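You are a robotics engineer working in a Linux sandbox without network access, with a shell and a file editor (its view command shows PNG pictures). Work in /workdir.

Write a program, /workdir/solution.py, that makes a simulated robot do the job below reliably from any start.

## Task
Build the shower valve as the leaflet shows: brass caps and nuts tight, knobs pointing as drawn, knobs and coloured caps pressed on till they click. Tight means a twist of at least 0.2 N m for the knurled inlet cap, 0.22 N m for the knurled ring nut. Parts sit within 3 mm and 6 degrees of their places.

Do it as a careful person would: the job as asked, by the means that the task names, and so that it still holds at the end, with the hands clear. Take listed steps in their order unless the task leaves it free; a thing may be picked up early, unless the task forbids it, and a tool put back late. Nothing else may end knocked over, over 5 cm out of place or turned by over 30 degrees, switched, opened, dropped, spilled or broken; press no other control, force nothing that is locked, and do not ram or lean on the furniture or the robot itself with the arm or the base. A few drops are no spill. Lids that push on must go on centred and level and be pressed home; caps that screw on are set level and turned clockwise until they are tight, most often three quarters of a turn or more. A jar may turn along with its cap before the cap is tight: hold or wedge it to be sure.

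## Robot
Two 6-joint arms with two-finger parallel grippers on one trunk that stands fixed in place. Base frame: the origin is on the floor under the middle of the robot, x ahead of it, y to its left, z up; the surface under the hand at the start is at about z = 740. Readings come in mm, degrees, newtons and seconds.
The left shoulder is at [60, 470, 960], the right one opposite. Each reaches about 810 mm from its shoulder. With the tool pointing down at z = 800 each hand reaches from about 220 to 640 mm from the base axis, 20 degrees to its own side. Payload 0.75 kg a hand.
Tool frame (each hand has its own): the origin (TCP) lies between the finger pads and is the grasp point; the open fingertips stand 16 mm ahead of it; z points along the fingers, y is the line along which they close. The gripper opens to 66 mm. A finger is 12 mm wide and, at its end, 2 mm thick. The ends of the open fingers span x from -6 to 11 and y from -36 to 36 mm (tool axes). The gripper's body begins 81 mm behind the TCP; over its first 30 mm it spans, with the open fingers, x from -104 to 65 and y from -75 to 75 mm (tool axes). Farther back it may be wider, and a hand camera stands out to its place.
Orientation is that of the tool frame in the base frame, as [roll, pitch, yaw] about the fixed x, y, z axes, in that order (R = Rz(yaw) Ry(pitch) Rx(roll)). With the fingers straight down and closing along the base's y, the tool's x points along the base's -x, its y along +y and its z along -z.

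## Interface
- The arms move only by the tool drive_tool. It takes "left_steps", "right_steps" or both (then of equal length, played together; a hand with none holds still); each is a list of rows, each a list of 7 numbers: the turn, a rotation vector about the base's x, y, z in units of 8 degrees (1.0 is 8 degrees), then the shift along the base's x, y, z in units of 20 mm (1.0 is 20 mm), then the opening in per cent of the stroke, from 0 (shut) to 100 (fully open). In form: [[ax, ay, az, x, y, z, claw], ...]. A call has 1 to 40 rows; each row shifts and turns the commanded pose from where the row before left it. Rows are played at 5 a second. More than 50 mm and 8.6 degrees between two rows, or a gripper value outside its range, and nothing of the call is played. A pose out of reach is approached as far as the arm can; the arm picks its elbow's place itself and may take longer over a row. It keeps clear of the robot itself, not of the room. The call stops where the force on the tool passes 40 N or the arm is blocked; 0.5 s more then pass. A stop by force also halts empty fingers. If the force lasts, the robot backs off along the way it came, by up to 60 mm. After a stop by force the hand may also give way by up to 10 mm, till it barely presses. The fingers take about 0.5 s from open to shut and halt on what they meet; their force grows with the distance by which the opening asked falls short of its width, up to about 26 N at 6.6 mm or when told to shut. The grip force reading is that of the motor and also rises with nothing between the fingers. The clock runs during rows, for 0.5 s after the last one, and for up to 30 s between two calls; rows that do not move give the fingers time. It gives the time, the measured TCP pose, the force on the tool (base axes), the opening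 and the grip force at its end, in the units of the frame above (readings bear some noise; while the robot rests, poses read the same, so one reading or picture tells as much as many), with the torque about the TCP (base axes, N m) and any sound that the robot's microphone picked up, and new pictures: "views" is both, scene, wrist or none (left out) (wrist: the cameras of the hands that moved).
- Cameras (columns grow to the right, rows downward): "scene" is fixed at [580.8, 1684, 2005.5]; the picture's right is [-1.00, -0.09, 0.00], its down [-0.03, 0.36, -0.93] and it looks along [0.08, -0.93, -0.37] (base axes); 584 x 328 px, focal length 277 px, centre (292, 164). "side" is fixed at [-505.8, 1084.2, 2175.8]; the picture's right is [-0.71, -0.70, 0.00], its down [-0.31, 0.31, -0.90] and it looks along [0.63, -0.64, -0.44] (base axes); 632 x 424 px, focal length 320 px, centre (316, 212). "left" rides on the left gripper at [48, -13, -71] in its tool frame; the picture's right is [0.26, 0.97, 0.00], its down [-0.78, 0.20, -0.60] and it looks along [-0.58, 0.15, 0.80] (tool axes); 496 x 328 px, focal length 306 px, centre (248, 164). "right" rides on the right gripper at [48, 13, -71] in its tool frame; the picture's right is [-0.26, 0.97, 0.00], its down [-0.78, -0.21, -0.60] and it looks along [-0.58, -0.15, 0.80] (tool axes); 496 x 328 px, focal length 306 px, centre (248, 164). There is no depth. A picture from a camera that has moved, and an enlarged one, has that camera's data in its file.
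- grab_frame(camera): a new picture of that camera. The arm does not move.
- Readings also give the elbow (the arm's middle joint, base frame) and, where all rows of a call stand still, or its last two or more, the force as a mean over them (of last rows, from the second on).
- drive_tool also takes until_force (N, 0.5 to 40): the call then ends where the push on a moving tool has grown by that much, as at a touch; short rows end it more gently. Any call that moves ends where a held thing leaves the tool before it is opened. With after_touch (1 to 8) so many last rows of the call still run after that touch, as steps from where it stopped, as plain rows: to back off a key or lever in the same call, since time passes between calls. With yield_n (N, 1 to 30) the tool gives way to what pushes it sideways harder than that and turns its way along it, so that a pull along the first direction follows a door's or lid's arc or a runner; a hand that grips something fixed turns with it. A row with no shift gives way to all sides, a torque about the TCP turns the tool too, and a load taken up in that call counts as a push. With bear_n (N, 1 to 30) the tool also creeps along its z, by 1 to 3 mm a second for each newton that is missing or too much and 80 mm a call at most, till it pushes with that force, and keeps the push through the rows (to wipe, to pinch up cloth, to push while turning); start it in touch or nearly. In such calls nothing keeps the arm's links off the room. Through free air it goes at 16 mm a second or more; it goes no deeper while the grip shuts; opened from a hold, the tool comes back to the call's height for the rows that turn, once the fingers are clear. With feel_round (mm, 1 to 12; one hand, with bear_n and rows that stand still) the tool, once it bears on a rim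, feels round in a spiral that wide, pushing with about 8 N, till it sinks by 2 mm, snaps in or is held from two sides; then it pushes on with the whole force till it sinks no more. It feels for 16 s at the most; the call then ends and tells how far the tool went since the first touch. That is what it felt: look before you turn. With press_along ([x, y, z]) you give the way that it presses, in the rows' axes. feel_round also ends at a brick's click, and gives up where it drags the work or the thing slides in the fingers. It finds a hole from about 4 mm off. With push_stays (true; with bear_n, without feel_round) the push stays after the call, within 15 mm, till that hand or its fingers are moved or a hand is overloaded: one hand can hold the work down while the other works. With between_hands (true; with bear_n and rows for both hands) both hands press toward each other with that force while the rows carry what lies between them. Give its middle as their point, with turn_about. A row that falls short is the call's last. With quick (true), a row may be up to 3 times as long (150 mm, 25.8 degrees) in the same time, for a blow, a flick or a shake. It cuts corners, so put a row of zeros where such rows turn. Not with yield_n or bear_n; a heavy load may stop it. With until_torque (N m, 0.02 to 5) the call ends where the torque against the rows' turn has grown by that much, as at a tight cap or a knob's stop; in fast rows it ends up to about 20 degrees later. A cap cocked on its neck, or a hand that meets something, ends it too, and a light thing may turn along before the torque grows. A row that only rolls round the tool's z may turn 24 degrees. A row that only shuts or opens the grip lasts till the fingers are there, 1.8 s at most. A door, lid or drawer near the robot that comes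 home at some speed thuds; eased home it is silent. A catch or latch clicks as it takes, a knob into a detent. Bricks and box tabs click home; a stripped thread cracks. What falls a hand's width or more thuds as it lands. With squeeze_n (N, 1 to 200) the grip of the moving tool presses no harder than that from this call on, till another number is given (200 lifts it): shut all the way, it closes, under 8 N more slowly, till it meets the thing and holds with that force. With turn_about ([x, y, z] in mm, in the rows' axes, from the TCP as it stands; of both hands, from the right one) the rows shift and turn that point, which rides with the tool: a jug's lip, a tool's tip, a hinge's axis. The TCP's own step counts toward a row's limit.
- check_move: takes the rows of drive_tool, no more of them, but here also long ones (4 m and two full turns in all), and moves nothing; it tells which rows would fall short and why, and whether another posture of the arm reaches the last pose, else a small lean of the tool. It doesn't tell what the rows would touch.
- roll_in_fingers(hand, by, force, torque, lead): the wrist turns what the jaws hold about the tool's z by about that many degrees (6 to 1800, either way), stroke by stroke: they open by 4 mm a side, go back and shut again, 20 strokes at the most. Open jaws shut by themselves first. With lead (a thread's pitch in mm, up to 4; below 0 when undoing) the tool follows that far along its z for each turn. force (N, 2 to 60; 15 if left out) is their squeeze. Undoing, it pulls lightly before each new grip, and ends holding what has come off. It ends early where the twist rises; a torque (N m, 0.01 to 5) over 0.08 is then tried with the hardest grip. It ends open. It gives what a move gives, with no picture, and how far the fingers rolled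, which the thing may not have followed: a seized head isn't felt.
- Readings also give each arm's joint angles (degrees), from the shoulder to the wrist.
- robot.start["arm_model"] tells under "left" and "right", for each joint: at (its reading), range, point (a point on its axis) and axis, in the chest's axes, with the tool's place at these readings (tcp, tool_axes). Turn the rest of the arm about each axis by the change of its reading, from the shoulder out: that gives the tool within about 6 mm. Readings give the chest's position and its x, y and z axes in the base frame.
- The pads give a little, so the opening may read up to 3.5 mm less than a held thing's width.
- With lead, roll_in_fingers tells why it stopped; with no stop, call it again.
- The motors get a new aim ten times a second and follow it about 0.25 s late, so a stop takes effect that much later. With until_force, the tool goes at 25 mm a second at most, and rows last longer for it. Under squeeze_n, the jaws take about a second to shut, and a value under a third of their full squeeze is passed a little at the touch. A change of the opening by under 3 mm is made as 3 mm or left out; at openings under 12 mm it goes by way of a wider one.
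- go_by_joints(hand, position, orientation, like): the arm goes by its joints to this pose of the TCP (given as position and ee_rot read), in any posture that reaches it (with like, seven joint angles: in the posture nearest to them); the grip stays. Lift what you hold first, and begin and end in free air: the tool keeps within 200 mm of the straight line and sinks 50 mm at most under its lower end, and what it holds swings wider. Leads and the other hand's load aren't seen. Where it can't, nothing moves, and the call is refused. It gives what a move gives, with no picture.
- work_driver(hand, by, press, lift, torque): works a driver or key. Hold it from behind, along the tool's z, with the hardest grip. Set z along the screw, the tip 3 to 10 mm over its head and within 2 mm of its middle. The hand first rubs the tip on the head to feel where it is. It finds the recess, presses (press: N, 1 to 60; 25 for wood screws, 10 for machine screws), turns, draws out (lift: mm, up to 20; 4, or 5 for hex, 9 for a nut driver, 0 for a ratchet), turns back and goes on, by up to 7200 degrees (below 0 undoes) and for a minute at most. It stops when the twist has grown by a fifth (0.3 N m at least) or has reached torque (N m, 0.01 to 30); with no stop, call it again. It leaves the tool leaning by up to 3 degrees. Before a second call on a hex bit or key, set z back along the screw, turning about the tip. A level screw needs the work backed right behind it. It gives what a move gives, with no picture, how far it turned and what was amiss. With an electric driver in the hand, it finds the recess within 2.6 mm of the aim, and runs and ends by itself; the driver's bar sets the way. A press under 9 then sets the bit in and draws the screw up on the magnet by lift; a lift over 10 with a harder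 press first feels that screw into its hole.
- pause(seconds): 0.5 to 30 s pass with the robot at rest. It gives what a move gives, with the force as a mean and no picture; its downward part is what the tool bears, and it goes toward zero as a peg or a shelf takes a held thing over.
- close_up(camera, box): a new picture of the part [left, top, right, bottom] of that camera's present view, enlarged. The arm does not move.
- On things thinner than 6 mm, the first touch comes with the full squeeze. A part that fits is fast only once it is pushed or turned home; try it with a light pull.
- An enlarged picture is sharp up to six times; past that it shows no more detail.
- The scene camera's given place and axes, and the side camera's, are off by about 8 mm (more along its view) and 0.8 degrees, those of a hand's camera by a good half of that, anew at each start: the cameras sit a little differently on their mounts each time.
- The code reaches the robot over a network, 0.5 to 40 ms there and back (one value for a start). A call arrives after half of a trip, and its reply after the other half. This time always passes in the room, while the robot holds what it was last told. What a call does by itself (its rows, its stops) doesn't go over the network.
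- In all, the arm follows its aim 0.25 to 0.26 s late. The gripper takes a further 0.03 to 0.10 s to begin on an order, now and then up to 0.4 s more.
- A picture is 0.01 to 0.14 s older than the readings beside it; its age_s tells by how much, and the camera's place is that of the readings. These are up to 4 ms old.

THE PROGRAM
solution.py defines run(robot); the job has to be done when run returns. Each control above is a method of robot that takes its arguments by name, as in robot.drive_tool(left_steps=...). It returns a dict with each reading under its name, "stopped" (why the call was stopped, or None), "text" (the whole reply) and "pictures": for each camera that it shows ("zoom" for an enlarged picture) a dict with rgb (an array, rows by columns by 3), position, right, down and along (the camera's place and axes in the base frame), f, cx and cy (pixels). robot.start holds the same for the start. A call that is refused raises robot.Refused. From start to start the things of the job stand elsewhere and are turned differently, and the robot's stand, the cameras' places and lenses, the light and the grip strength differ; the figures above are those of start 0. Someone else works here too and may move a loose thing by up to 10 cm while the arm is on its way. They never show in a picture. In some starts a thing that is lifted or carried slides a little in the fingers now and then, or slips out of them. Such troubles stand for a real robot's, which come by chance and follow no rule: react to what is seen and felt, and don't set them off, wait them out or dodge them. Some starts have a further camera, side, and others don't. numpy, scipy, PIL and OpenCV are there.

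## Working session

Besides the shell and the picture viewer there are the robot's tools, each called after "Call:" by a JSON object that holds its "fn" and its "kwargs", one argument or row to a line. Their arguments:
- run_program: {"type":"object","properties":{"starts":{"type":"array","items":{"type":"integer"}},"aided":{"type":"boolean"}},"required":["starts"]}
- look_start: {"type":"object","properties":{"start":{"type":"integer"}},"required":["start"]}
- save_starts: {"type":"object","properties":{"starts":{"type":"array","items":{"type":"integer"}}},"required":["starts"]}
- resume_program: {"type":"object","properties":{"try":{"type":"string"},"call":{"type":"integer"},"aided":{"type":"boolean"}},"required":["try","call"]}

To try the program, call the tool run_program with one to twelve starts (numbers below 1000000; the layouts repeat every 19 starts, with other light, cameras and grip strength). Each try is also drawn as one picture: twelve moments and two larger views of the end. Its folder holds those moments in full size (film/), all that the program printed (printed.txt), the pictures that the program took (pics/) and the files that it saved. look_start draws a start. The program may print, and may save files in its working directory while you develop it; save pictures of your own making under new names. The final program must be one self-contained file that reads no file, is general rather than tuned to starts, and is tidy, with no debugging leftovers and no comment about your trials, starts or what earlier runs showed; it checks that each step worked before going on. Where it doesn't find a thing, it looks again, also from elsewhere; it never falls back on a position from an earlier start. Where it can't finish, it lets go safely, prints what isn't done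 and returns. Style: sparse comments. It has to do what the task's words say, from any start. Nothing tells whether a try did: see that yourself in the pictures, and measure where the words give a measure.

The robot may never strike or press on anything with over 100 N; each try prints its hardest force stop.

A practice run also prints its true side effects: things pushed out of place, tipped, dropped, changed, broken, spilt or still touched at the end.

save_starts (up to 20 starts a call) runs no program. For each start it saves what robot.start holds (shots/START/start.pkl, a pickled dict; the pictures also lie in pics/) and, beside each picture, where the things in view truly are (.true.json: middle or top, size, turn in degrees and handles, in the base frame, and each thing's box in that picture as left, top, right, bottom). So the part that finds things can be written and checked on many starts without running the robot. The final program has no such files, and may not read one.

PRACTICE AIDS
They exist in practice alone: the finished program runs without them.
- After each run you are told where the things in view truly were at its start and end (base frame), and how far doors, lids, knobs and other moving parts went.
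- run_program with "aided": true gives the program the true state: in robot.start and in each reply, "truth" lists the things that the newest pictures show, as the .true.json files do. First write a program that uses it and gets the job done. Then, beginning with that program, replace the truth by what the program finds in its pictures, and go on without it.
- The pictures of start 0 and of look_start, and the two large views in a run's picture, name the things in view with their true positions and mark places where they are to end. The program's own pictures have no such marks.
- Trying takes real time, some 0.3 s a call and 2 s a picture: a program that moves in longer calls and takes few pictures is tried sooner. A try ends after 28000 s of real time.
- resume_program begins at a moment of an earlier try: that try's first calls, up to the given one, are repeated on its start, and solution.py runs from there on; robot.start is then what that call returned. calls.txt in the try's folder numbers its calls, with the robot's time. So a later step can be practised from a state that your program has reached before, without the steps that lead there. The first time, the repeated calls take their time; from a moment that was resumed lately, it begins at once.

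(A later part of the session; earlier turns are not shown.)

```bash
cd /workdir/dev; cat src/i_job.py
```

```text
# ----------------------------------------------------------------- the job

PITCH = 1.5


def between_pads(held, kind):
    """Shut pads centre a part and lay its axis in their plane."""
    if endwise(inv(held)):
        return pose((0, -apply(held, kind.shape.middle)[1], 0)) @ held
    axis = held[:3, 2]
    point = apply(held, (kind.tips + 3) * Z)
    R = swing(axis, axis * (1, 0, 1)) @ held[:3, :3]
    if kind is PLATE:
        R = swing(R[:, 1], np.sign(R[1, 1]) * Y) @ R
    return pose(point * (1, 0, 1) - R[:, 2] * (kind.tips + 3), R)


class Job:
    def __init__(self, robot):
        self.bench = Bench(robot)
        self.planner = Planner(self.bench)
        self.carried, self.held, self.brought = None, None, None

    def slide_body(self, step, turning=False):
        """Slides the body over the table till the arm that works next reaches it with ease."""
        bench, body = self.bench, self.bench.body
        for _ in range(4):
            effort = self.planner.outlook(body.T[None], step, turning)[0]
            plan = self.planner.shift(step, turning) if effort > 7 else None
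            note("effort", effort, plan and (plan[0].hand, plan[1][:3, 3], angle(plan[1][:3, 2], -Z) / DEG, gap(plan[2], body.T) * K6))
            if plan is None:
                break
            arm, grasp, goal = plan
            arm.claw = 100.0
            bench.move(arm, raised(body.T @ grasp, 30))
            arm.line(raised(body.T @ grasp, 22))
            arm.settle(raised(body.T @ grasp, 22), 1.5, 2)
            arm.line(body.T @ grasp, 6)
            if abs(arm.grip(0) - 51) < 5:
                held = inv(arm.tool()) @ body.T
                arm.line(goal @ inv(held), 9, touching=True)
                note("slid", arm.force, arm.torque, arm.width, gap(arm.tool() @ held, goal) * K6)
                arm.relax()
                bench.place_body(arm.tool() @ held)
            note("block", arm.width)
            arm.grip(STROKE)
            arm.line(raised(arm.tool(), 45), 10)
            bench.follow_body(arm, 6)

    def pick(self, arm, part, grasp):
        bench, kind = self.bench, part.kind
        depth = TIP - apply(inv(grasp), part.shape.points)[:, 2].min()
        before = part.T @ grasp @ pose(-(depth + 12) * Z)
        arm.claw = 100 * opening(kind, grasp) / STROKE
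        bench.move(arm, before)
        view, others = arm.picture(part.middle(), 2 * part.shape.radius + 25), bench.things(part, False)
        cover = variances((1.5, 1.5, 0.5), (1, 1, 2 if kind.keyed else 0.01))
        T, met = locate(part.shape, [view], part.T, cover, others)
        share = evidence(kind, [view], T, others)[1]
        note("pre", kind.name, gap(T, part.T) * K6, met, share)
        show(view, [(part.shape, T)])
        if share < 0.3:
            raise Trouble(f"the {kind.name} is no longer where it was")
        part.T = T
        arm.line(T @ grasp @ pose(-5 * Z), 8)
        arm.settle(T @ grasp @ pose(-5 * Z), 1.2, 2)
        arm.line(T @ grasp, 4)
        arm.settle(T @ grasp, 0.8, 3)
        if abs(gap(T @ grasp, arm.tool())[2]) > 1.6:
            arm.line(T @ grasp, 4)
        width = arm.grip(0)
        held = inv(arm.tool()) @ T
        note("grip", width, gap(held, inv(grasp)) * K6, arm.force)
        if not -5.5 < width - thickness(kind, grasp) < 3 or norm(gap(T @ grasp, arm.tool())[:3]) > 6:
            self.planner.failed.append(T @ grasp)
            arm.grip(opening(kind, grasp))
            arm.line(before)
            raise Trouble(f"the grip on the {kind.name} failed")
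        self.carried, self.held = part, between_pads(held, kind)
        bench.parts.remove(part)
        arm.line(raised(arm.tool(), 20), 8)

    def carry(self, arm, T):
        """Takes the held part to a pose and sees whether it has slid on the way."""
        part = self.carried
        self.bench.move(arm, T @ inv(self.held), (part.shape, self.held))
        middle = apply(arm.tool() @ self.held, part.shape.middle) - 10 * Z
        held = self.regard(arm, [arm.picture(middle, 2 * part.shape.radius + 50)], 30)
        if norm(gap(held, self.held)[:3]) > 3.5:
            self.held = held

    def regard(self, arm, views, room):
        """The held part's pose in the tool frame; it may have slid down between the pads by some mm."""
        kind, tool = self.carried.kind, arm.tool()
        hand, T = [(hand_shape(arm.width), tool)], tool @ self.held
        down = unit(tool[2, 1] * tool[:3, 1] - Z)
        options = [pose(d * down) @ T for d in np.arange(0, room, 2.0)]
        slid = max(options, key=lambda U: merit([Sight(kind.shape, v, U, 200, hand) for v in views], U[None], 1.3)[0])
        axes = np.kron(np.eye(2), tool[:3, :3])
        cover = axes @ variances((1.5, 0.5, 2), (0.7, 4, 1.5 if kind.keyed else 0.01)) @ axes.T
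        T, met = locate(kind.shape, views, T, cover, hand)
        if norm(gap(slid, T)[:3]) > 3:
            U, better = locate(kind.shape, views, slid, cover, hand)
            note("slid?", gap(U, T)[:3], met, better)
            T = U if better > 1.15 * met else T
        note("held", gap(inv(tool) @ T, self.held) * K6, met, arm.width)
        for view in views:
            show(view, [(kind.shape, T)], hand)
        return inv(tool) @ T

    def let_go(self, arm):
        part, top = self.carried, apply(self.held, self.carried.shape.points)[:, 2].min()
        arm.relax()
        part.T = arm.tool() @ self.held
        self.carried = None
        arm.grip(opening(part.kind, inv(self.held), 9))
        arm.line(arm.tool() @ pose(-(TIP - top + 10) * Z), 8)

    def set_down(self, arm, goal):
        part = self.carried
        goal = raised(goal, BOARD - lowest(part.shape, goal))
        self.carry(arm, raised(goal, 28))
        arm.line(raised(goal, 4) @ inv(self.held), 6)
        for depth in (0.5, 2, 4):
            arm.line(raised(goal, -depth) @ inv(self.held), 3, touching=True)
            note("set down", arm.force, gap(arm.tool() @ self.held, goal) * K6)
            if arm.force[2] > 4:
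                break
        self.let_go(arm)
        part.astray = True
        self.bench.parts.append(part)

    def restand(self, arm, part):
        """Sets a part down where and how it can be grasped better."""
        grasp, T = self.planner.restand(arm, part)
        self.pick(arm, part, grasp)
        self.set_down(arm, T @ inv(grasp))

    def views(self, arm, point, span, others):
        """Enlarged views from the hand and from the side, both tied to the body as the hand sees it."""
        bench, body = self.bench, self.bench.body
        views = [a.picture(point, span) for a in (arm, bench.watch(arm))]
        others = others + [(hand_shape(arm.width), arm.tool())]
        seen, met = locate(body.shape, views[:1], body.T, variances((1.5, 1.5, 0.4), (0.15, 0.15, 0.5)), others)
        side, met2 = locate(body.shape, views[1:], seen, variances(1.5, 0.2), others)
        note("body", gap(seen, body.T) * K6, met, gap(side, seen)[:3], met2)
        if max(met, met2) < 0.17:
            raise Trouble("the body is no longer where it was")
        views[1].fix = seen @ inv(side)
        bench.place_body(seen)
        return views, seen

    def sight(self, arm, place):
        """Measures the held part and the body; gives the body's pose as the hand sees it."""
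        kind, T = self.carried.kind, arm.tool() @ self.held
        mouth = apply(self.bench.body.T, place[:3, 3] + (kind.entry - kind.seat) * Z)
        span = 2 * kind.shape.radius + 45 + max(T[2, 3] - mouth[2] - 10, 0)
        views, seen = self.views(arm, (apply(T, kind.shape.middle) + mouth) / 2, span, [(kind.shape, T)])
        self.held = self.regard(arm, views, max(T[2, 3] - mouth[2] + 2, 4))
        return seen

    def wiggle(self, arm, T, down, side):
        """Bears down with a sideways force that goes round, so that a part slides off a chamfer."""
        turns = np.arange(12) * np.pi / 3
        forces = [side * np.array([np.cos(a), np.sin(a), 0]) - down * Z for a in turns] + [-down * Z]
        arm.drive([arm.joints(T)] * len(forces), touching=True, sliding=False, loads=[arm.bend(f) for f in forces])

    def insert(self, arm, home):
        """Lowers the held part from just over its mouth as far as it goes; tells whether it went in."""
        kind = self.carried.kind
        log = []

        def tool(z, spin=0):
            return raised(home, z - kind.seat) @ spun(spin * DEG) @ inv(self.held)

        def foot():
            F = inv(home) @ arm.tool() @ self.held
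            text = f"{(F[:3, 3] + kind.seat * Z).round(1)}F{arm.force[2]:.0f}/{norm(arm.force[:2]):.0f}"
            log.append(text) if text not in log else None
            return F[2, 3] + kind.seat

        for z in (4.5, 1.5):
            arm.line(tool(kind.entry + z))
            log.append(str(foot())[:0])
        arm.line(tool(kind.entry - 3.5), 4, touching=True)
        if foot() > kind.entry - 2.8 and arm.force[2] < 4:
            arm.line(tool(kind.entry - 5), 4, touching=True)
        if foot() > kind.entry - 2.8:
            log.append("W")
            self.wiggle(arm, tool(kind.entry - 4), 10, 1.3)
        for force in (2, 2, 4, 7, 10, 13, 13, 13) if kind in (CHECK, THERMOSTAT, FLOW) else (2, 2, 2, 4, 6):
            z = foot()
            if z < kind.start + 0.7 or force > 2 and (z > kind.entry - 3 or z < kind.start + 1.7):
                break
            log.append(f"p{force}")
            arm.push(tool(max(kind.start - 1.5, z - 10)), force)
        if kind in CARTRIDGES and kind.start + 2 < foot() < kind.start + 5:
            for spin in (5, -5, 12, -12):
                log.append(f"spin{spin}")
                arm.push(tool(kind.start - 1.5, spin), 12)
                if foot() < kind.start + 2:
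                    break
            arm.push(tool(kind.start - 1.5, -0.1 * spin), 12)
        if kind.start + 2.5 < foot() < kind.entry - 3:
            log.append("W2")
            self.wiggle(arm, tool(max(foot() - 4, kind.start)), 12, 2.5)
            for _ in range(3):
                if foot() > kind.start + 1.7:
                    arm.push(tool(max(kind.start - 1.5, foot() - 10)), 8)
        note("insert", foot(), *log, arm.heard)
        return foot() < min(kind.start + 2.5, kind.entry - 2.5)

    def put_on(self, arm, place):
        """Brings the held part to its place on the body, puts it in and lets go of it."""
        bench, part, kind = self.bench, self.carried, self.carried.kind
        points = bench.body.shape.points
        under = norm(points[:, :2] - place[:2, 3], axis=1) < norm(kind.shape.points[:, :2], axis=1).max() + 3
        hover = max(points[under, 2].max(), kind.entry) + 8
        seen = bench.body.T

        def over(z):
            return seen @ raised(place, z - kind.seat)

        bench.watch(arm)
        self.carry(arm, over(hover + 20))
        for attempt in range(8):
            height = hover if attempt % 4 == 0 else kind.entry + 8
            arm.line(over(height) @ inv(self.held), 6 if attempt else 10, touching=attempt > 0)
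            if attempt % 2 == 0:
                seen = self.sight(arm, place)
            if abs(arm.width - kind.width) > 6 or apply(self.held, kind.shape.points)[:, 2].min() > TIP - 2:
                raise Trouble(f"the {kind.name} has slid too far in the fingers")
            if height > kind.entry + 12:
                arm.line(over(hover - 3) @ inv(self.held))
                arm.line(over(kind.entry + 8) @ inv(self.held), 8)
            if self.insert(arm, seen @ place):
                self.let_go(arm)
                return part.T
        raise Trouble(f"the {kind.name} did not go in")

    def measure(self, arm, kind, T):
        """Where a part sits on the body, in the body's frame; None if it is not seen there."""
        body = self.bench.body
        views, seen = self.views(arm, apply(T, kind.shape.middle), 2 * kind.shape.radius + 45, [(kind.shape, T)])
        others = [(body.shape, seen), (hand_shape(arm.width), arm.tool())]
        cover = variances((0.7, 0.7, 3), (1.5, 1.5, 3 if kind.keyed else 0.01))
        U, met = locate(kind.shape, views, T, cover, others, 4)
        for view in views:
            show(view, [others[0], (kind.shape, U)], others[1:])
        F = inv(seen) @ U
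        note("MEASURE", kind.name, F[:3, 3], angle(F[:3, 2], Z) / DEG, heading(F[:, 0]) / DEG, met,
             np.array([Sight(kind.shape, v, U, 400, others).score(U[None], 0.5) for v in views]).ravel(), truth_near(kind, U))
        colour, edges = Sight(kind.shape, views[0], U, 400, others).score(U[None], 0.5)
        return F if met > 0.14 and colour + edges > 0.58 else None

    def press(self, arm, kind, F):
        """Presses a part home with the fingertips; tells whether it took the full force and clicked."""
        body, (face, width) = self.bench.body, kind.press

        def tool(z):
            return arm.touching(apply(body.T, (F[0, 3], 0, z + face)))

        def foot():
            return apply(arm.tool(), TIPS)[2] - TABLE - face

        log = []
        arm.travel(tool(F[2, 3] + kind.height - face + 9))
        arm.grip(width)
        arm.line(tool(F[2, 3] + 9), 6)
        arm.line(tool(F[2, 3] + 4))
        arm.settle(tool(F[2, 3] + 4), 1, 2)
        arm.line(tool(F[2, 3] + 1.5))
        for force in (2, 8, 13, 18, 22, 26, 30):
            arm.push(tool(max(kind.seat - 4, foot() - 4.5)), force)
            log.append(f"{force}:{foot():.1f}F{arm.force[2]:.0f}/{norm(arm.force[:2]):.0f}")
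            firm = bool(arm.reply["stopped"]) or arm.force[2] > 29
            if firm:
                break
        if foot() > kind.seat + 2:
            self.wiggle(arm, tool(foot() - 2), 18, 2.5)
            log.append(f"W{foot():.1f}")
        note("press", *log, arm.heard)
        arm.relax()
        arm.line(raised(arm.tool(), 35), 8)
        arm.grip(opening(kind))
        return firm and (kind not in CLICKING or any(sound in arm.heard for sound in ("snap", "click")))

    def tighten(self, arm, enough):
        """Turns on in small steps till the torque is enough or the pads slip; gives the highest torque."""
        peak = 0
        log = []
        for step in range(14):
            arm.twist(3.5 * DEG, hold=1)
            torque = arm.steady_torque()
            peak = max(peak, torque)
            log.append(round(100 * torque))
            if peak > enough or peak > max(torque + 0.07, 0.17) or step > 3 and peak < 0.075:
                break
        note("tighten", log, arm.width)
        return peak

    def screw(self, arm, kind, F):
        """Turns a cap or nut down stroke by stroke, and then tight; gives the highest torque."""
        def tool():
            z = max(F[2, 3] - PITCH * turned / (2 * np.pi), kind.seat)
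            z += TIP + (min(kind.tips, 4.5) if snug else kind.tips)
            T = arm.plumb(apply(self.bench.body.T, (F[0, 3], 0, z)), (7 * len(peaks) - 155) * DEG)
            return T @ pose(-1.5 * snug * X)

        turned, peaks, snug = 0, [], F[2, 3] < kind.seat + 0.8
        arm.claw = 100 * (kind.width + 9) / STROKE
        self.bench.move(arm, raised(tool(), kind.height + 5))
        arm.line(raised(tool(), 3), 6)
        for _ in range(12):
            arm.line(tool(), 4)
            arm.settle(tool(), 0.8, 3)
            if abs(arm.grip(0) - kind.width) > 4:
                raise Trouble(f"the {kind.name} is not between the fingers")
            if not snug:
                turned += arm.twist(275 * DEG, 4, until_torque=0.12)
            if snug or arm.reply["stopped"]:
                peaks.append(self.tighten(arm, kind.torque + 0.09))
                snug = peaks[-1] > 0.1
            arm.relax()
            arm.grip(kind.width + 9)
            if max(peaks, default=0) > kind.torque + 0.09 or len(peaks) > 3:
                break
            arm.twist(-150 * DEG - arm.q[5], pace=20 * DEG, quick=True)
        note("screw", turned / DEG, np.array(peaks), arm.heard)
        arm.line(raised(arm.tool(), kind.height + 7), 8)
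        return max(peaks, default=0)

    def fetch(self, arm, step):
        """Takes a step's part, after setting it down better if need be; gives its place on the body."""
        bench, (kind, at) = self.bench, step
        for tries in range(6):
            part = bench.find(arm, kind)
            cost, grasp, goal = self.planner.direct(arm, part, bench.body.T @ pose((at, 0, kind.seat)))
            note("plan", kind.name, part.tilt() / DEG, cost, grasp is not None and angle(grasp[:3, 2], -Z) / DEG)
            if cost < 12 or tries and cost < np.inf:
                self.pick(arm, part, grasp)
                return inv(bench.body.T) @ goal
            self.restand(arm, part)
        raise Trouble(f"the {kind.name} could not be stood up")

    def drive_home(self, arm, step, F):
        """Screws or presses a part home that has been put on; gives where it then sits."""
        bench, (kind, at), torque = self.bench, step, 0
        if kind.torque:
            self.slide_body(step, True)
            arm = min(bench.arms, key=lambda a: a.distance(apply(bench.body.T, F[:3, 3])) - 25 * (a is arm))
        for tries in range(3):
            if kind.torque:
                torque = max(torque, self.screw(arm, kind, F))
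                done = torque > kind.torque + (0.09, 0.06, 0.03)[tries]
            else:
                done = self.press(arm, kind, F) or tries == 2
            F = self.measure(arm, kind, bench.body.T @ pose((at, 0, kind.seat), F[:3, :3]))
            if F is None or done and sits(step, F, kind.seat + 1.5):
                break
        return F if done else None

    def build(self, step):
        """Does a step; after a mishap at the body it first looks whether the part is on it already."""
        bench, (kind, at) = self.bench, step
        arm, F = bench.arms[step in TRIM_STEPS], None
        if self.brought == step:
            T = bench.body.T @ pose((at, 0, kind.start))
            bench.look(arm, apply(T, kind.shape.middle), 150)
            F = self.measure(arm, kind, T)
            if F is not None and not sits(step, F, kind.start + 3):
                bench.parts.append(Part(kind, bench.body.T @ F, True))
                F = None
        if F is None:
            self.slide_body(step)
            place = self.fetch(arm, step)
            self.brought, arm.heard = step, ""
            F = self.measure(arm, kind, self.put_on(arm, place))
        if F is None or not sits(step, F, kind.start + 3):
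            raise Trouble(f"the {kind.name} does not sit right")
        if kind.torque or kind.press:
            F = self.drive_home(arm, step, F)
        if F is None or not sits(step, F, kind.seat + 1.8):
            raise Trouble(f"the {kind.name} is not home")
        bench.fitted.append(step)
        bench.body.shape = body_shape(bench.fitted)

    def recover(self):
        """After a mishap: empties the hand and lifts it clear."""
        bench, arm, part = self.bench, self.bench.busy, self.carried
        arm.relax()
        if part is not None and arm.width < 3:
            T = arm.tool() @ self.held
            bench.parts.append(Part(part.kind, raised(T, bench.floor(T[:3, 3]) - lowest(part.shape, T)), True))
            self.carried = part = None
        if part is None:
            arm.grip(min(arm.width + 9, STROKE))
        if arm.tool()[2, 3] < bench.overhead() + 20:
            arm.line(raised(arm.tool(), bench.overhead() + 20 - arm.tool()[2, 3]), 8)
        if part is not None:
            self.set_down(arm, self.planner.put_back(arm, part, inv(self.held)))

    def complete(self, step, tries=9):
        for attempt in range(1, tries + 1):
            try:
                if attempt > 1:
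                    self.recover()
                    self.bench.follow_body(self.bench.busy, 4)
                return self.build(step)
            except Exception as trouble:
                note("TROUBLE", repr(trouble), "" if isinstance(trouble, Trouble) else traceback.format_exc()[-700:])
                if attempt == tries:
                    raise

    def withdraw(self, after_mishap):
        """Leaves both hands empty and clear of the work."""
        moves = [self.recover] * 2 * after_mishap + [arm.park for arm in self.bench.arms]
        for move in moves:
            try:
                move()
            except Exception as trouble:
                print("While withdrawing:", trouble)


def sits(step, F, height):
    """Whether a part at F in the body's frame is on its place, no higher than this."""
    kind, at = step
    straight = angle(F[:3, 2], Z) < 5 * DEG and not (kind.keyed and abs(heading(F[:, 0])) > 5 * DEG)
    return straight and norm(F[:2, 3] - (at, 0)) < 2.5 and F[2, 3] < height
```

```bash
cd /workdir/dev; cat src/e_things.py src/h_plan.py
```

```text
# ------------------------------------------------------------------ things

TABLE, BOARD = 740.0, 748.0
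INLET, SOCKET = 102.0, 38.0

MAT_SHAPE = Shape(boxes=[((-135, -125, 0), (135, 125, 8), MAT)], lines=frame(135, 125, 7.6), spacing=6)


def body_shape(fitted=()):
    """The valve body (x from red to blue, the dots toward -y) with the steps done so far."""
    tubes, lines = [], frame(124.5, 44.6, 4.7)
    for side, bore, dot in ((-1, 14.7, RED), (1, 11.7, BLUE)):
        tubes += [(side * SOCKET, 0, 50.3, 60, bore, 17.5, BRASS), (side * SOCKET, 0, 34.2, 50.3, bore, 20.1, BRASS),
                  (side * INLET, 0, 25.8, 39.5, 7.3, 10.2, BRASS), (side * INLET, 0, 8, 25.8, 7.3, 13.5, BRASS),
                  (side * 69, 0, 34.2, 47.9, 0, 3.3, BRASS), (0, side * 20, 34.2, 47.9, 0, 3.3, BRASS),
                  (side * 90, -32, 5, 5.2, 0, 5.75, dot)]
    boxes = [((-125, -45, 0), (125, 45, 5), GREY), ((-75, -26, 5), (75, 26, 34.2), BRASS),
             ((-125, -10, 8), (125, 10, 24), BRASS), ((28, 0, 9), (48, 54, 29), BRASS)]
    for kind, at in fitted:
        shape, d = kind.shape, np.array([at, 0, kind.seat])
        tubes += [(x + at, y, z0 + kind.seat, z1 + kind.seat, *rest) for x, y, z0, z1, *rest in shape.tubes]
        boxes += [(lo + d, hi + d, material) for lo, hi, material in shape.boxes]
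        lines += [(a + d, b + d) for a, b in shape.lines]
    return Shape(tubes, boxes, lines, spacing=3)


def hand_shape(width):
    """Boxes round the fingers and the housing, in the tool frame."""
    boxes = [((-104, -75, -140), (65, 75, -81), DARK)]
    for z1, z0 in zip((17, 10, 3, -5, -15, -30, -50), (10, 3, -5, -15, -30, -50, -81)):
        t = (16 - z0) / 40
        for side in (1, -1):
            y0, y1 = sorted(side * (width / 2 + np.array([1 + 4 * t, 3 + 17.1 * t])))
            boxes.append(((-2 - 14.8 * t, y0, z0), (9 + 8.2 * t, y1, z1), DARK))
    return Shape(boxes=boxes, lines=frame(65, 75, -81), spacing=40)


def finger_points(width):
    points = []
    for z in (16, 12, 7, 1, -6, -14, -24, -36, -50, -66):
        t = (16 - z) / 40
        points += [(x, side * (width / 2 + y), z) for x in np.linspace(-1.3 - 14.8 * t, 8.3 + 8.2 * t, 3 + int(2 * t))
                   for y in (4.1 * t, 2.4 + 17.1 * t) for side in (1, -1)]
    return np.array(points)


HOUSING = np.array([(x, y, -81) for x in np.linspace(-104, 65, 9) for y in np.linspace(-75, 75, 8)]
                   + [(x, y, -69) for x in (35, 62) for y in (-35, 0, 35)])


STAND = Shape([(60, y, 830, 1050, 0, 100, DARK) for y in (470, -470)], [((-200, -640, 600), (178, 640, 832), DARK)],
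              spacing=200)
HULL = np.array([(x, side * y, z) for side in (1, -1) for x, y, z in (
    (0, 36, 6), (0, 60, -46), (0, 52, -90), (-86, 30, -108), (52, 15, -88), (0, 40, -200))])


def stand_room(poses):
    """For each tool pose, how far the hand is from the robot's own stand."""
    return STAND.distance(HULL @ poses[:, :3, :3].transpose(0, 2, 1) + poses[:, None, :3, 3]).min(1)


def clearance(points, poses, things):
    """For each pose, the least distance from points that ride with it to these things."""
    P = points @ poses[:, :3, :3].transpose(0, 2, 1) + poses[:, None, :3, 3]
    least = P[..., 2] - TABLE
    for shape, T in things:
        Q = apply(inv(T), P)
        near = ((Q > shape.low - 25) & (Q < shape.high + 25)).all(-1)
        least[near] = np.minimum(least[near], shape.distance(Q[near]))
    return least.min(1)


def lug(half, reach, root, z0, z1, material):
    """A box that stands out toward -y, and its edges."""
    lines = [((x, -reach, z), (x, -root, z)) for x in (half, -half) for z in (z0, z1)]
    lines += [((x, -reach, z0), (x, -reach, z1)) for x in (half, -half)]
    lines += [((-half, -reach, z), (half, -reach, z)) for z in (z0, z1)]
    return dict(boxes=[((-half, -reach, z0), (half, 1 - root, z1), material)], lines=lines)


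class Kind:
    """A sort of part, with z up from its foot.

    grip: the height at which the fingertips hold it, and its width there.
    way: its foot's heights over the table where it meets the body, where it is let go, and at the end.
    press: the height of the face that is pressed home, and the fingers' opening for that."""

    def __init__(self, name, rings, grip, way, press=None, torque=None, bevel=0.3, spacing=1.6, key=None):
        self.name, self.press, self.torque, self.keyed = name, press, torque, key is not None
        (self.tips, self.width), (self.entry, self.start, self.seat) = grip, way
        tubes = [row if len(row) == 7 else (0, 0, *row) for row in rings]
        self.shape, self.loose = (Shape(tubes, bevel=bevel, spacing=spacing, **(key or {})) for _ in range(2))
        self.plain = Shape(tubes, bevel=bevel, spacing=spacing)
        self.height = self.shape.high[2]
        self.material = self.plain.stands_out = self.loose.stands_out = np.bincount(self.shape.materials).argmax()
        self.heart = self.shape.points[self.shape.materials == self.material, 2].mean() * Z


def cartridge(name, r, material):
    rings = [(0, 4.4, 0, r, material), (4.4, 6.3, 0, r + 0.1, DARK), (6.3, 14.4, 0, r, material),
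             (14.4, 16.3, 0, r + 0.1, DARK), (16.3, 25.8, 0, r, material), (25.8, 28.2, 0, 17.1, material),
             (28.2, 42.7, 0, 12.5, material), (42.7, 65, 0, 3.85, BRASS)]
    return Kind(name, rings, (30.5, 25), (60, 36.5, 34.3), (42.7, 15), bevel=0.1, key=lug(3, 16.95, r, 20.5, 28.4, RED))


def knob(name, hole, key):
    rings = [(8, 32, hole, 20.7, SLATE), (8, 22, 0, hole, SLATE), (0, 8, 14.5, 20.7, SLATE)]
    return Kind(name, rings, (9, 41), (92, 82.3, 81.1), (32, 24), bevel=0.35, key=key)


def index_cap(name, r, peg, material):
    rings = [(8.2, 14, 0, r, material), (0, 8.2, 0, peg, material)]
    return Kind(name, rings, (7.5, 2 * r), (113.1, 108.5, 105.4), (14, 0), bevel=0.1, spacing=1.2)


def cover_plate():
    lines = [((-72, y, 8), (72, y, 8)) for y in (29.6, -29.6)] + [((x, -24, 8), (x, 24, 8)) for x in (77.6, -77.6)]
    for x in (SOCKET, -SOCKET):
        rim = ring(x, 0, 8, 23.7, 32)[:, :3]
        lines += list(zip(rim, np.roll(rim, 1, axis=0)))
    boxes = [((x0, y0, 0), (x1, y1, 7.9), GREY) for x0, x1, y0, y1 in (
        (-78, -62, -24, 24), (-14, 14, -24, 24), (62, 78, -24, 24), (-78, 78, -30, -24), (-78, 78, 24, 30))]
    dots = [(-70, 0, 8, 8.2, 0, 5, RED), (70, 0, 8, 8.2, 0, 5, BLUE)]
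    return Kind("cover plate", dots, (-5, 60), (79.5, 50, 48.1), spacing=2.5, key=dict(boxes=boxes, lines=lines))


CHECK = Kind("check valve", [(6.1, 24, 0, 7.1, WHITE), (0, 3.9, 0, 7.1, WHITE), (3.9, 6.1, 0, 7.2, DARK),
                             (24, 24.1, 0, 4.5, GREEN)], (10, 14), (39.5, 33, 26.3), (24, 0), spacing=1)
INLET_CAP = Kind("inlet cap", [(0, 19.4, 10.7, 13.7, BRASS), (19.4, 24, 0, 13, BRASS)],
                 (7, 27), (39.5, 35, 30.3), torque=0.2, bevel=0.4)
THERMOSTAT = cartridge("thermostat cartridge", 13.9, WHITE)
FLOW = cartridge("flow cartridge", 10.9, BLUE)
CARTRIDGES = (THERMOSTAT, FLOW)
NUT = Kind("ring nut", [(0, 12.5, 17.5, 19.7, BRASS), (12.5, 16, 12.9, 19.5, BRASS)],
           (3, 40), (64.5, 56, 51.6), torque=0.22, bevel=0.05)
STOP = Kind("stop ring", [(0, 9, 4.1, 10.9, BRASS), (9, 10, 5.2, 10.8, BRASS)],
            (2, 22), (99.5, 79, 77.8), bevel=0, spacing=1.2)
SLEEVE = Kind("sleeve", [(0, 45, 21.1, 22.7, CHROME)], (18, 45), (67.6, 37, 34.5), bevel=0.05, spacing=2.2)
PLATE = cover_plate()
TEMPERATURE = knob("temperature knob", 7.9, lug(4.4, 25.4, 20.7, 16.2, 28.4, RED))
LEVER = knob("lever knob", 5.9, lug(3.8, 41.9, 20.7, 20.3, 29.5, CHROME))
RED_CAP = index_cap("red cap", 12.4, 5, RED)
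BLUE_CAP = index_cap("blue cap", 10.5, 3.5, BLUE)
CLICKING = (TEMPERATURE, LEVER, RED_CAP, BLUE_CAP)

INNER_STEPS = [(CHECK, -INLET), (CHECK, INLET), (INLET_CAP, -INLET), (INLET_CAP, INLET),
               (THERMOSTAT, -SOCKET), (FLOW, SOCKET), (NUT, -SOCKET), (NUT, SOCKET), (STOP, -SOCKET)]
TRIM_STEPS = [(SLEEVE, -SOCKET), (SLEEVE, SOCKET), (PLATE, 0.0), (TEMPERATURE, -SOCKET), (LEVER, SOCKET),
              (RED_CAP, -SOCKET), (BLUE_CAP, SOCKET)]
STEPS = INNER_STEPS + TRIM_STEPS
BODY_SHAPE = body_shape()


class Part:
    def __init__(self, kind, T, astray=False):
        self.kind, self.shape, self.T, self.astray = kind, kind.shape, T, astray

    def middle(self):
        return apply(self.T, self.shape.middle)

    def tilt(self):
        return angle(self.T[:3, 2], Z)

    def awkwardness(self):
        """Parts that were lost or badly set come first, then the upright ones."""
        return self.tilt() - 4 * self.astray

# ---------------------------------------------------------------- planning

PAD = 3.0
PLUMB_REACH, LEAN_REACH = 572, 640
SPINS = np.arange(0, 360, 15) * DEG
FOOTPRINT = np.vstack([stroke(a, b, 12)[:, :3] for a, b in frame(125, 45, 4)] + [(28, 54, 12), (48, 54, 12)])


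def endwise(G):
    """Whether a hold closes along the part's axis."""
    return abs(G[2, 1]) > 0.7


def thickness(kind, G):
    return kind.height if endwise(G) else kind.width


def opening(kind, G=np.eye(4), room=14):
    return min(thickness(kind, G) + room, STROKE)


def holds(kind, leans):
    """Tool poses in a part's frame that lean by these degrees, and what speaks against each."""
    found = []
    for lean in leans:
        R = rot(lean * DEG * Y) @ DOWN
        if lean == 0:
            found.append((pose((kind.tips + TIP) * Z - R @ (0 if kind.torque else PAD, 0, 0), R), 0))
            continue
        for depth, cost in ((6, 0), (3.5, 0.7), (2, 2)):
            grip = min(kind.tips + (6 if abs(lean) > 30 else depth), kind.height - 3)
            found.append((pose(grip * Z - R @ (PAD, 0, TIP - depth), R), cost))
            if kind in CARTRIDGES and abs(lean) >= 70:
                found.append((pose(11 * Z - R @ (PAD, 0, TIP - depth), R), cost + 1))
    return found


def end_holds(kind):
    """Tool poses that take a lying part by its two ends."""
    turns = [np.transpose([side * Y, side * Z, X]) for side in (1, -1)]
    return [(pose(kind.shape.middle - R @ (PAD, 0, TIP - depth), R), cost)
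            for R in turns for depth, cost in ((kind.width / 2 - 4, 0), (kind.width / 2 - 7, 1))]


def strain(distances, most=PLUMB_REACH):
    """What speaks against working this far from the shoulder."""
    return (np.maximum(distances - 470, 0) / 55) ** 2 + np.maximum(distances - most, 0)


class Planner:
    """Chooses grasps and places on a bench."""

    def __init__(self, bench):
        self.bench, self.failed = bench, []

    def costs(self, arm, poses, width, things, rise=30):
        """What speaks against each tool pose; infinite where it is out of reach or touches."""
        poses = np.array(poses)
        slant = np.arccos(np.clip(-poses[:, 2, 2], -1, 1))
        behind = poses[:, 0, 3] - 150 * poses[:, 0, 2] > self.bench.front() + 330
        room = np.minimum(stand_room(poses), stand_room(poses @ pose(-25 * Z)))
        costs = np.where((slant < 58 * DEG) & ~behind & (room > 14), (slant / (30 * DEG)) ** 2, np.inf)
        costs += np.maximum(28 - room, 0) / 4
        for T in self.failed:
            costs += 6 * ((norm(poses[:, :3, 3] - T[:3, 3], axis=1) < 20) & (norm(poses[:, :3, :3] - T[:3, :3], axis=(1, 2)) < 0.6))
        for points, least, ample in ((HOUSING, 3, 12), (finger_points(width), 0.8, 5)):
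            i = np.flatnonzero(costs < np.inf)
            room = clearance(points, poses[i], things)
            costs[i] += np.where(room < least, np.inf, 2 * (np.maximum(ample - room, 0) / (ample - least)) ** 2)
        for i in np.flatnonzero(costs < np.inf):
            T = poses[i]
            margin = min(arm.margin(U) for U in (T, raised(T, rise), T @ pose(-25 * Z))) / DEG
            q = arm.joints(T)
            costs[i] += np.inf if margin < 2.5 else max(0, 12 - margin) ** 2 / 40 + 0.2 * (q[3] ** 2 + q[5] ** 2)
        return costs

    def picks(self, arm, part, choice):
        """The possible grasps of a part among some holds, best first: cost, hold and spin about the part's axis."""
        kind = part.kind
        spins = (0, np.pi) if kind is PLATE else SPINS
        if part.tilt() > 10 * DEG and kind is not PLATE:
            spins = spins + heading(part.T[2, :3])
        options = [(G, cost, a) for G, cost in choice for a in spins]
        local = np.array([spun(a) @ G for G, _, a in options])
        costs = self.costs(arm, part.T @ local, opening(kind, local[0]), self.bench.things(part))
        costs += [cost for _, cost, _ in options]
        for room in (14, 5 if kind in CARTRIDGES else 3):
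            i = np.flatnonzero(costs < np.inf)
            fingers = finger_points(opening(kind, local[0], room))
            costs[i[clearance(fingers, raised(local[i], 2 * TABLE), [(kind.shape, pose(2 * TABLE * Z))]) < 0.7]] = np.inf
        if kind in (TEMPERATURE, LEVER):
            costs += [3 * np.cos(a) ** 2 if abs(np.cos(a)) < 0.8 else np.inf for _, _, a in options]
        return sorted(((cost, G, a) for cost, (G, _, a) in zip(costs, options) if cost < np.inf), key=lambda p: p[0])

    def direct(self, arm, part, home):
        """The best grasp that takes a part straight to its place: cost, grasp and the part's goal."""
        kind, best, things = part.kind, (np.inf, None, None), self.bench.things(part)
        known = {}
        for cost, G, a in self.picks(arm, part, holds(kind, range(-25, 26, 5))):
            if cost > best[0]:
                break
            spins = [a] if kind.keyed else SPINS
            key = id(G), spins[0]
            if key not in known:
                poses = [raised(home, kind.start - kind.seat) @ spun(b) @ G for b in spins]
                known[key] = self.costs(arm, poses, opening(kind, G, 8), things, 70)
            k = known[key].argmin()
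            cost += known[key][k] + (angle(G[:3, 2], -Z) / (15 * DEG)) ** 2
            best = min(best, (cost, spun(a) @ G, home @ spun(spins[k] - a)), key=lambda b: b[0])
        return best

    def spots(self, arm, part):
        """A few free places on the arm's board, with what speaks against each."""
        board = self.bench.boards[self.bench.arms.index(arm)]
        places = grid((-108, 108, -98, 98), 14)
        places = apply(board.T, np.c_[places, np.full(len(places), 8)])
        others = np.vstack([apply(T, shape.points[::9]) for shape, T in self.bench.things(part, False)])
        room = norm(places[:, None, :2] - others[:, :2], axis=2).min(1) - part.shape.radius
        costs = np.where(room > 10, 60 / (np.maximum(room, 0) + 5), np.inf) + strain(arm.distance(places))
        costs += norm(places - part.middle(), axis=1) / 250 + strain(800 - arm.distance(places))
        chosen = []
        for i in np.argsort(costs):
            if costs[i] < np.inf and len(chosen) < 7 and all(norm(places[i] - p) > 45 for p, _ in chosen):
                chosen.append((places[i], costs[i]))
        return chosen

    def set_down(self, arm, part, G, lying, spots):
        """The best way to put a part down from a hold: cost and the tool's pose."""
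        kind, things = part.kind, self.bench.things(part)
        spin = spun(heading(G[:, 2]) if endwise(G) else heading(G[:, 1]) - np.pi / 2)
        lean = np.arctan2(-(inv(spin) @ G)[0, 2], -G[2, 2])
        stable = min(15 * DEG, 0.45 * np.arctan2(kind.plain.points[kind.plain.points[:, 2] < 1, 0].max(initial=9),
                                                 kind.height / 2))
        tilts = [-np.copysign(np.pi / 2, lean)] if lying else {-np.clip(lean, -t, t) for t in (0, stable / 2, stable)}
        options = []
        for tilt in tilts:
            for place, cost in spots:
                for yaw in SPINS[::2] + arm.outward(place):
                    R = rot(yaw * Z) @ rot(tilt * Y)
                    T = pose(place - R @ kind.shape.middle, R)
                    T = raised(T, BOARD - lowest(kind.plain if kind is not PLATE else kind.shape, T))
                    options.append((cost + (0 if lying else 2 * (tilt / stable) ** 2), T))
        if not options:
            return np.inf, None
        placed = np.array([T for _, T in options])
        G = inv(spin) @ G
        costs = self.costs(arm, placed @ G, opening(kind, G), things) + [cost for cost, _ in options]
        if lying:
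            up = -np.sign(tilts[0])
            nexts = [holds(kind, [up * 50])[1][0], holds(kind, [up * 40])[1][0] @ pose((2 * PAD, 0, 0)) @ spun(np.pi)]
            nexts += [holds(kind, [up * 40])[1][0], holds(kind, [up * 50])[1][0] @ pose((2 * PAD, 0, 0)) @ spun(np.pi)]
            costs += np.minimum(np.min([self.costs(arm, placed @ N, opening(kind), things) for N in nexts], axis=0), 30)
        return costs.min(), placed[costs.argmin()] @ G

    def restand(self, arm, part):
        """A grasp and a place to set the part down: upright if that can be done, else lying."""
        kind, spots = part.kind, self.spots(arm, part)
        sides = self.picks(arm, part, holds(kind, range(-140, 141, 5) if part.tilt() > 10 * DEG else range(-45, 46, 5)))
        ends = self.picks(arm, part, end_holds(kind)) if part.tilt() > 45 * DEG and kind.height < 50 else []
        for lying, picks in ((False, sides), (True, sides), (True, ends)):
            known, best = {}, (np.inf, None, None)
            for cost, G, a in picks:
                lean = angle(G[:3, 2], -Z) / DEG
                if cost + 2 < best[0] and len(known) < 14 and (40 < lean < 140 if lying else lean < 70):
                    if id(G) not in known:
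                        known[id(G)] = self.set_down(arm, part, G, lying, spots)
                    best = min(best, (cost + known[id(G)][0], spun(a) @ G, known[id(G)][1]), key=lambda b: b[0])
            if best[0] < np.inf:
                note("restand", lying, best[0], angle(best[1][:3, 2], -Z) / DEG, best[2][:3, 3])
                return best[1:]
        raise Trouble(f"no way was found to grasp the {part.kind.name}")

    def put_back(self, arm, part, G):
        """Where to set down a part that is held already."""
        for lying in (False, True):
            cost, T = self.set_down(arm, part, G, lying, self.spots(arm, part))
            if cost < np.inf:
                return T @ inv(G)
        raise Trouble(f"no place was found for the {part.kind.name}")

    def effort(self, poses, step, turning):
        """For body poses, what speaks against putting a step's part on, or against turning it."""
        arms, P = self.bench.arms, poses[:, :3, 3] + step[1] * poses[:, :3, 0]
        if turning:
            return strain(np.min([arm.distance(P) for arm in arms], axis=0))
        return strain(arms[step in TRIM_STEPS].distance(P), LEAN_REACH)

    def outlook(self, poses, step, turning):
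        """The effort of the work at hand, and with less weight that of the work to come."""
        costs = self.effort(poses, step, turning)
        for later in STEPS[STEPS.index(step):]:
            weight = 0.3 if (later in TRIM_STEPS) == (step in TRIM_STEPS) else 0.05
            for turning in (False, True)[:2 if later[0].torque else 1]:
                costs += weight * np.minimum(self.effort(poses, later, turning), 16)
        return costs

    def shift(self, step, turning):
        """The best way to slide the body into reach: arm, grasp and the body's new pose; or None."""
        bench, here = self.bench, self.bench.body.T
        d = np.array([(x, y, 0, 0, 0, a * DEG) for x, y in grid((-240, 72, -240, 240), 12) for a in range(-96, 97, 6)])
        poses = nudged(here, d, here[:3, 3])
        costs = self.outlook(poses, step, turning) + norm(d[:, :2], axis=1) / 100 + (d[:, 5] / (45 * DEG)) ** 2
        ahead = poses[:, 0, 3] - bench.front()
        ends, sides = np.abs(poses[:, 0, 0]), np.abs(poses[:, 0, 1])
        fine = (ahead > 125 * ends + 45 * sides - 55) & (ahead > INLET * ends - 15) & (ahead > 25)
        order = np.argsort(costs)
        order = order[(fine & (costs < self.outlook(here[None], step, turning) - 2))[order]]
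        things = bench.things(bench.body)
        lifted = [(shape, raised(T, 30)) for shape, T in things]
        start = clearance(FOOTPRINT + 30 * Z, here[None], lifted)[0]
        for t in (1, 0.5, 0.83, 0.67, 0.33, 0.17):
            if len(order):
                room = clearance(FOOTPRINT + 30 * Z, nudged(here, t * d[order], here[:3, 3]), lifted)
                order = order[room > min(start - 2 + 20 * t, 12)]
        grips = []
        for arm in bench.arms:
            options = [(pose((x, 0, 21) - R @ (PAD, 0, TIP - 5), R), (x / 20) ** 2)
                       for x in (0, -12, 12, -25, -40, 60, -60) for a in (0, np.pi) for lean in range(-40, 41, 5)
                       for R in [rot(a * Z) @ rot(lean * DEG * Y) @ DOWN]]
            found = self.costs(arm, [here @ G for G, _ in options], STROKE, bench.things()) + [c for _, c in options]
            grips += [(cost, arm, G) for cost, (G, _) in zip(found, options) if cost < np.inf]
        best = (np.inf, None)
        for cost, arm, G in sorted(grips, key=lambda g: g[0])[:24]:
            wrists = poses[order] @ G @ (0, 0, -HAND, 1)
            for i in order[arm.distance(wrists) < PLUMB_REACH + 10][:200]:
                if cost + costs[i] >= best[0]:
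                    break
                way = nudged(here, np.outer((1, 0.67, 0.33, 0), d[i]), here[:3, 3]) @ G
                if np.ptp([arm.joints(T)[5] for T in way]) < 2.5 and min(map(arm.margin, way)) > 3 * DEG:
                    if self.costs(arm, way, STROKE, things).max() < np.inf:
                        best = (cost + costs[i], (arm, G, poses[i]))
        return best[1]
```

```bash
cd /workdir/dev; cat sm.py; ls ../runs/033_start105/ | head -20; ./lg 033_start105 "body|inspect|follow|effort|HEARD" 220 | awk '$1>=577 && $1<=615'; ls ../runs/033_start105/ | grep -E "show_(58|59|60)"
```

```text
# sm.py RUN:call,call RUN:call ... [cols] [scale]
import sys,glob,cv2,re
sys.path.insert(0,'/workdir/dev')
from mont import montage
ims=[];labels=[];rest=[a for a in sys.argv[1:] if ':' not in a]
for a in sys.argv[1:]:
    if ':' in a:
        r,calls=a.split(':');run=sorted(glob.glob(f'/workdir/runs/{r}*'))[0]
        for c,i in re.findall(r'\[(\d+) t\d+\] show (\d+)',open(run+'/log.txt').read()):
            if c in calls.split(',') or not calls:ims.append(cv2.imread(f'{run}/show_{int(i):03d}.jpg')[...,::-1]);labels.append(r[-3:]+':'+c)
montage(ims,int(rest[0]) if rest else 4,scale=float(rest[1]) if len(rest)>1 else 1,labels=labels)
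calls.txt
film
film.png
log.pkl
log.txt
pics
printed.txt
show_033.jpg
show_034.jpg
show_035.jpg
show_036.jpg
show_037.jpg
show_038.jpg
show_039.jpg
show_040.jpg
show_041.jpg
show_042.jpg
show_043.jpg
show_044.jpg
show_045.jpg
577 MEASURE thermostat cartridge [-38.35 -0.41 34.33] 0.24 -0.52 0.5 [0.64 0.69 0.54 0.61] [(379, 89, 808, -152, 0, 775.0)]
577 DONE 4 thermostat cartridge
583 plan flow cartridge 107.27 inf False
583 restand False 9.4 55.0 [484.22 433.83 789.13]
585 pre flow cartridge [-0.19 -0.94 -0.4 1.01 -0.3 0.02] 0.38 0.47
589 grip 32.1 [0.11 0.12 -0.01 -0.18 -0.05 -0.29] [1.5 1.5 1.7]
591 TROUBLE Trouble('the grip on the flow cartridge failed') 
602 plan flow cartridge 107.01 inf False
602 restand False 10.57 65.0 [478.07 420.17 793.57]
604 pre flow cartridge [0.23 -0.61 0. -0.02 -0.04 -0.05] 0.39 0.67
609 grip 32.2 [-0.55 0.37 0.07 -0.07 -0.35 0.28] [2.2 1.5 3.4]
611 TROUBLE Trouble('the grip on the flow cartridge failed') 
```

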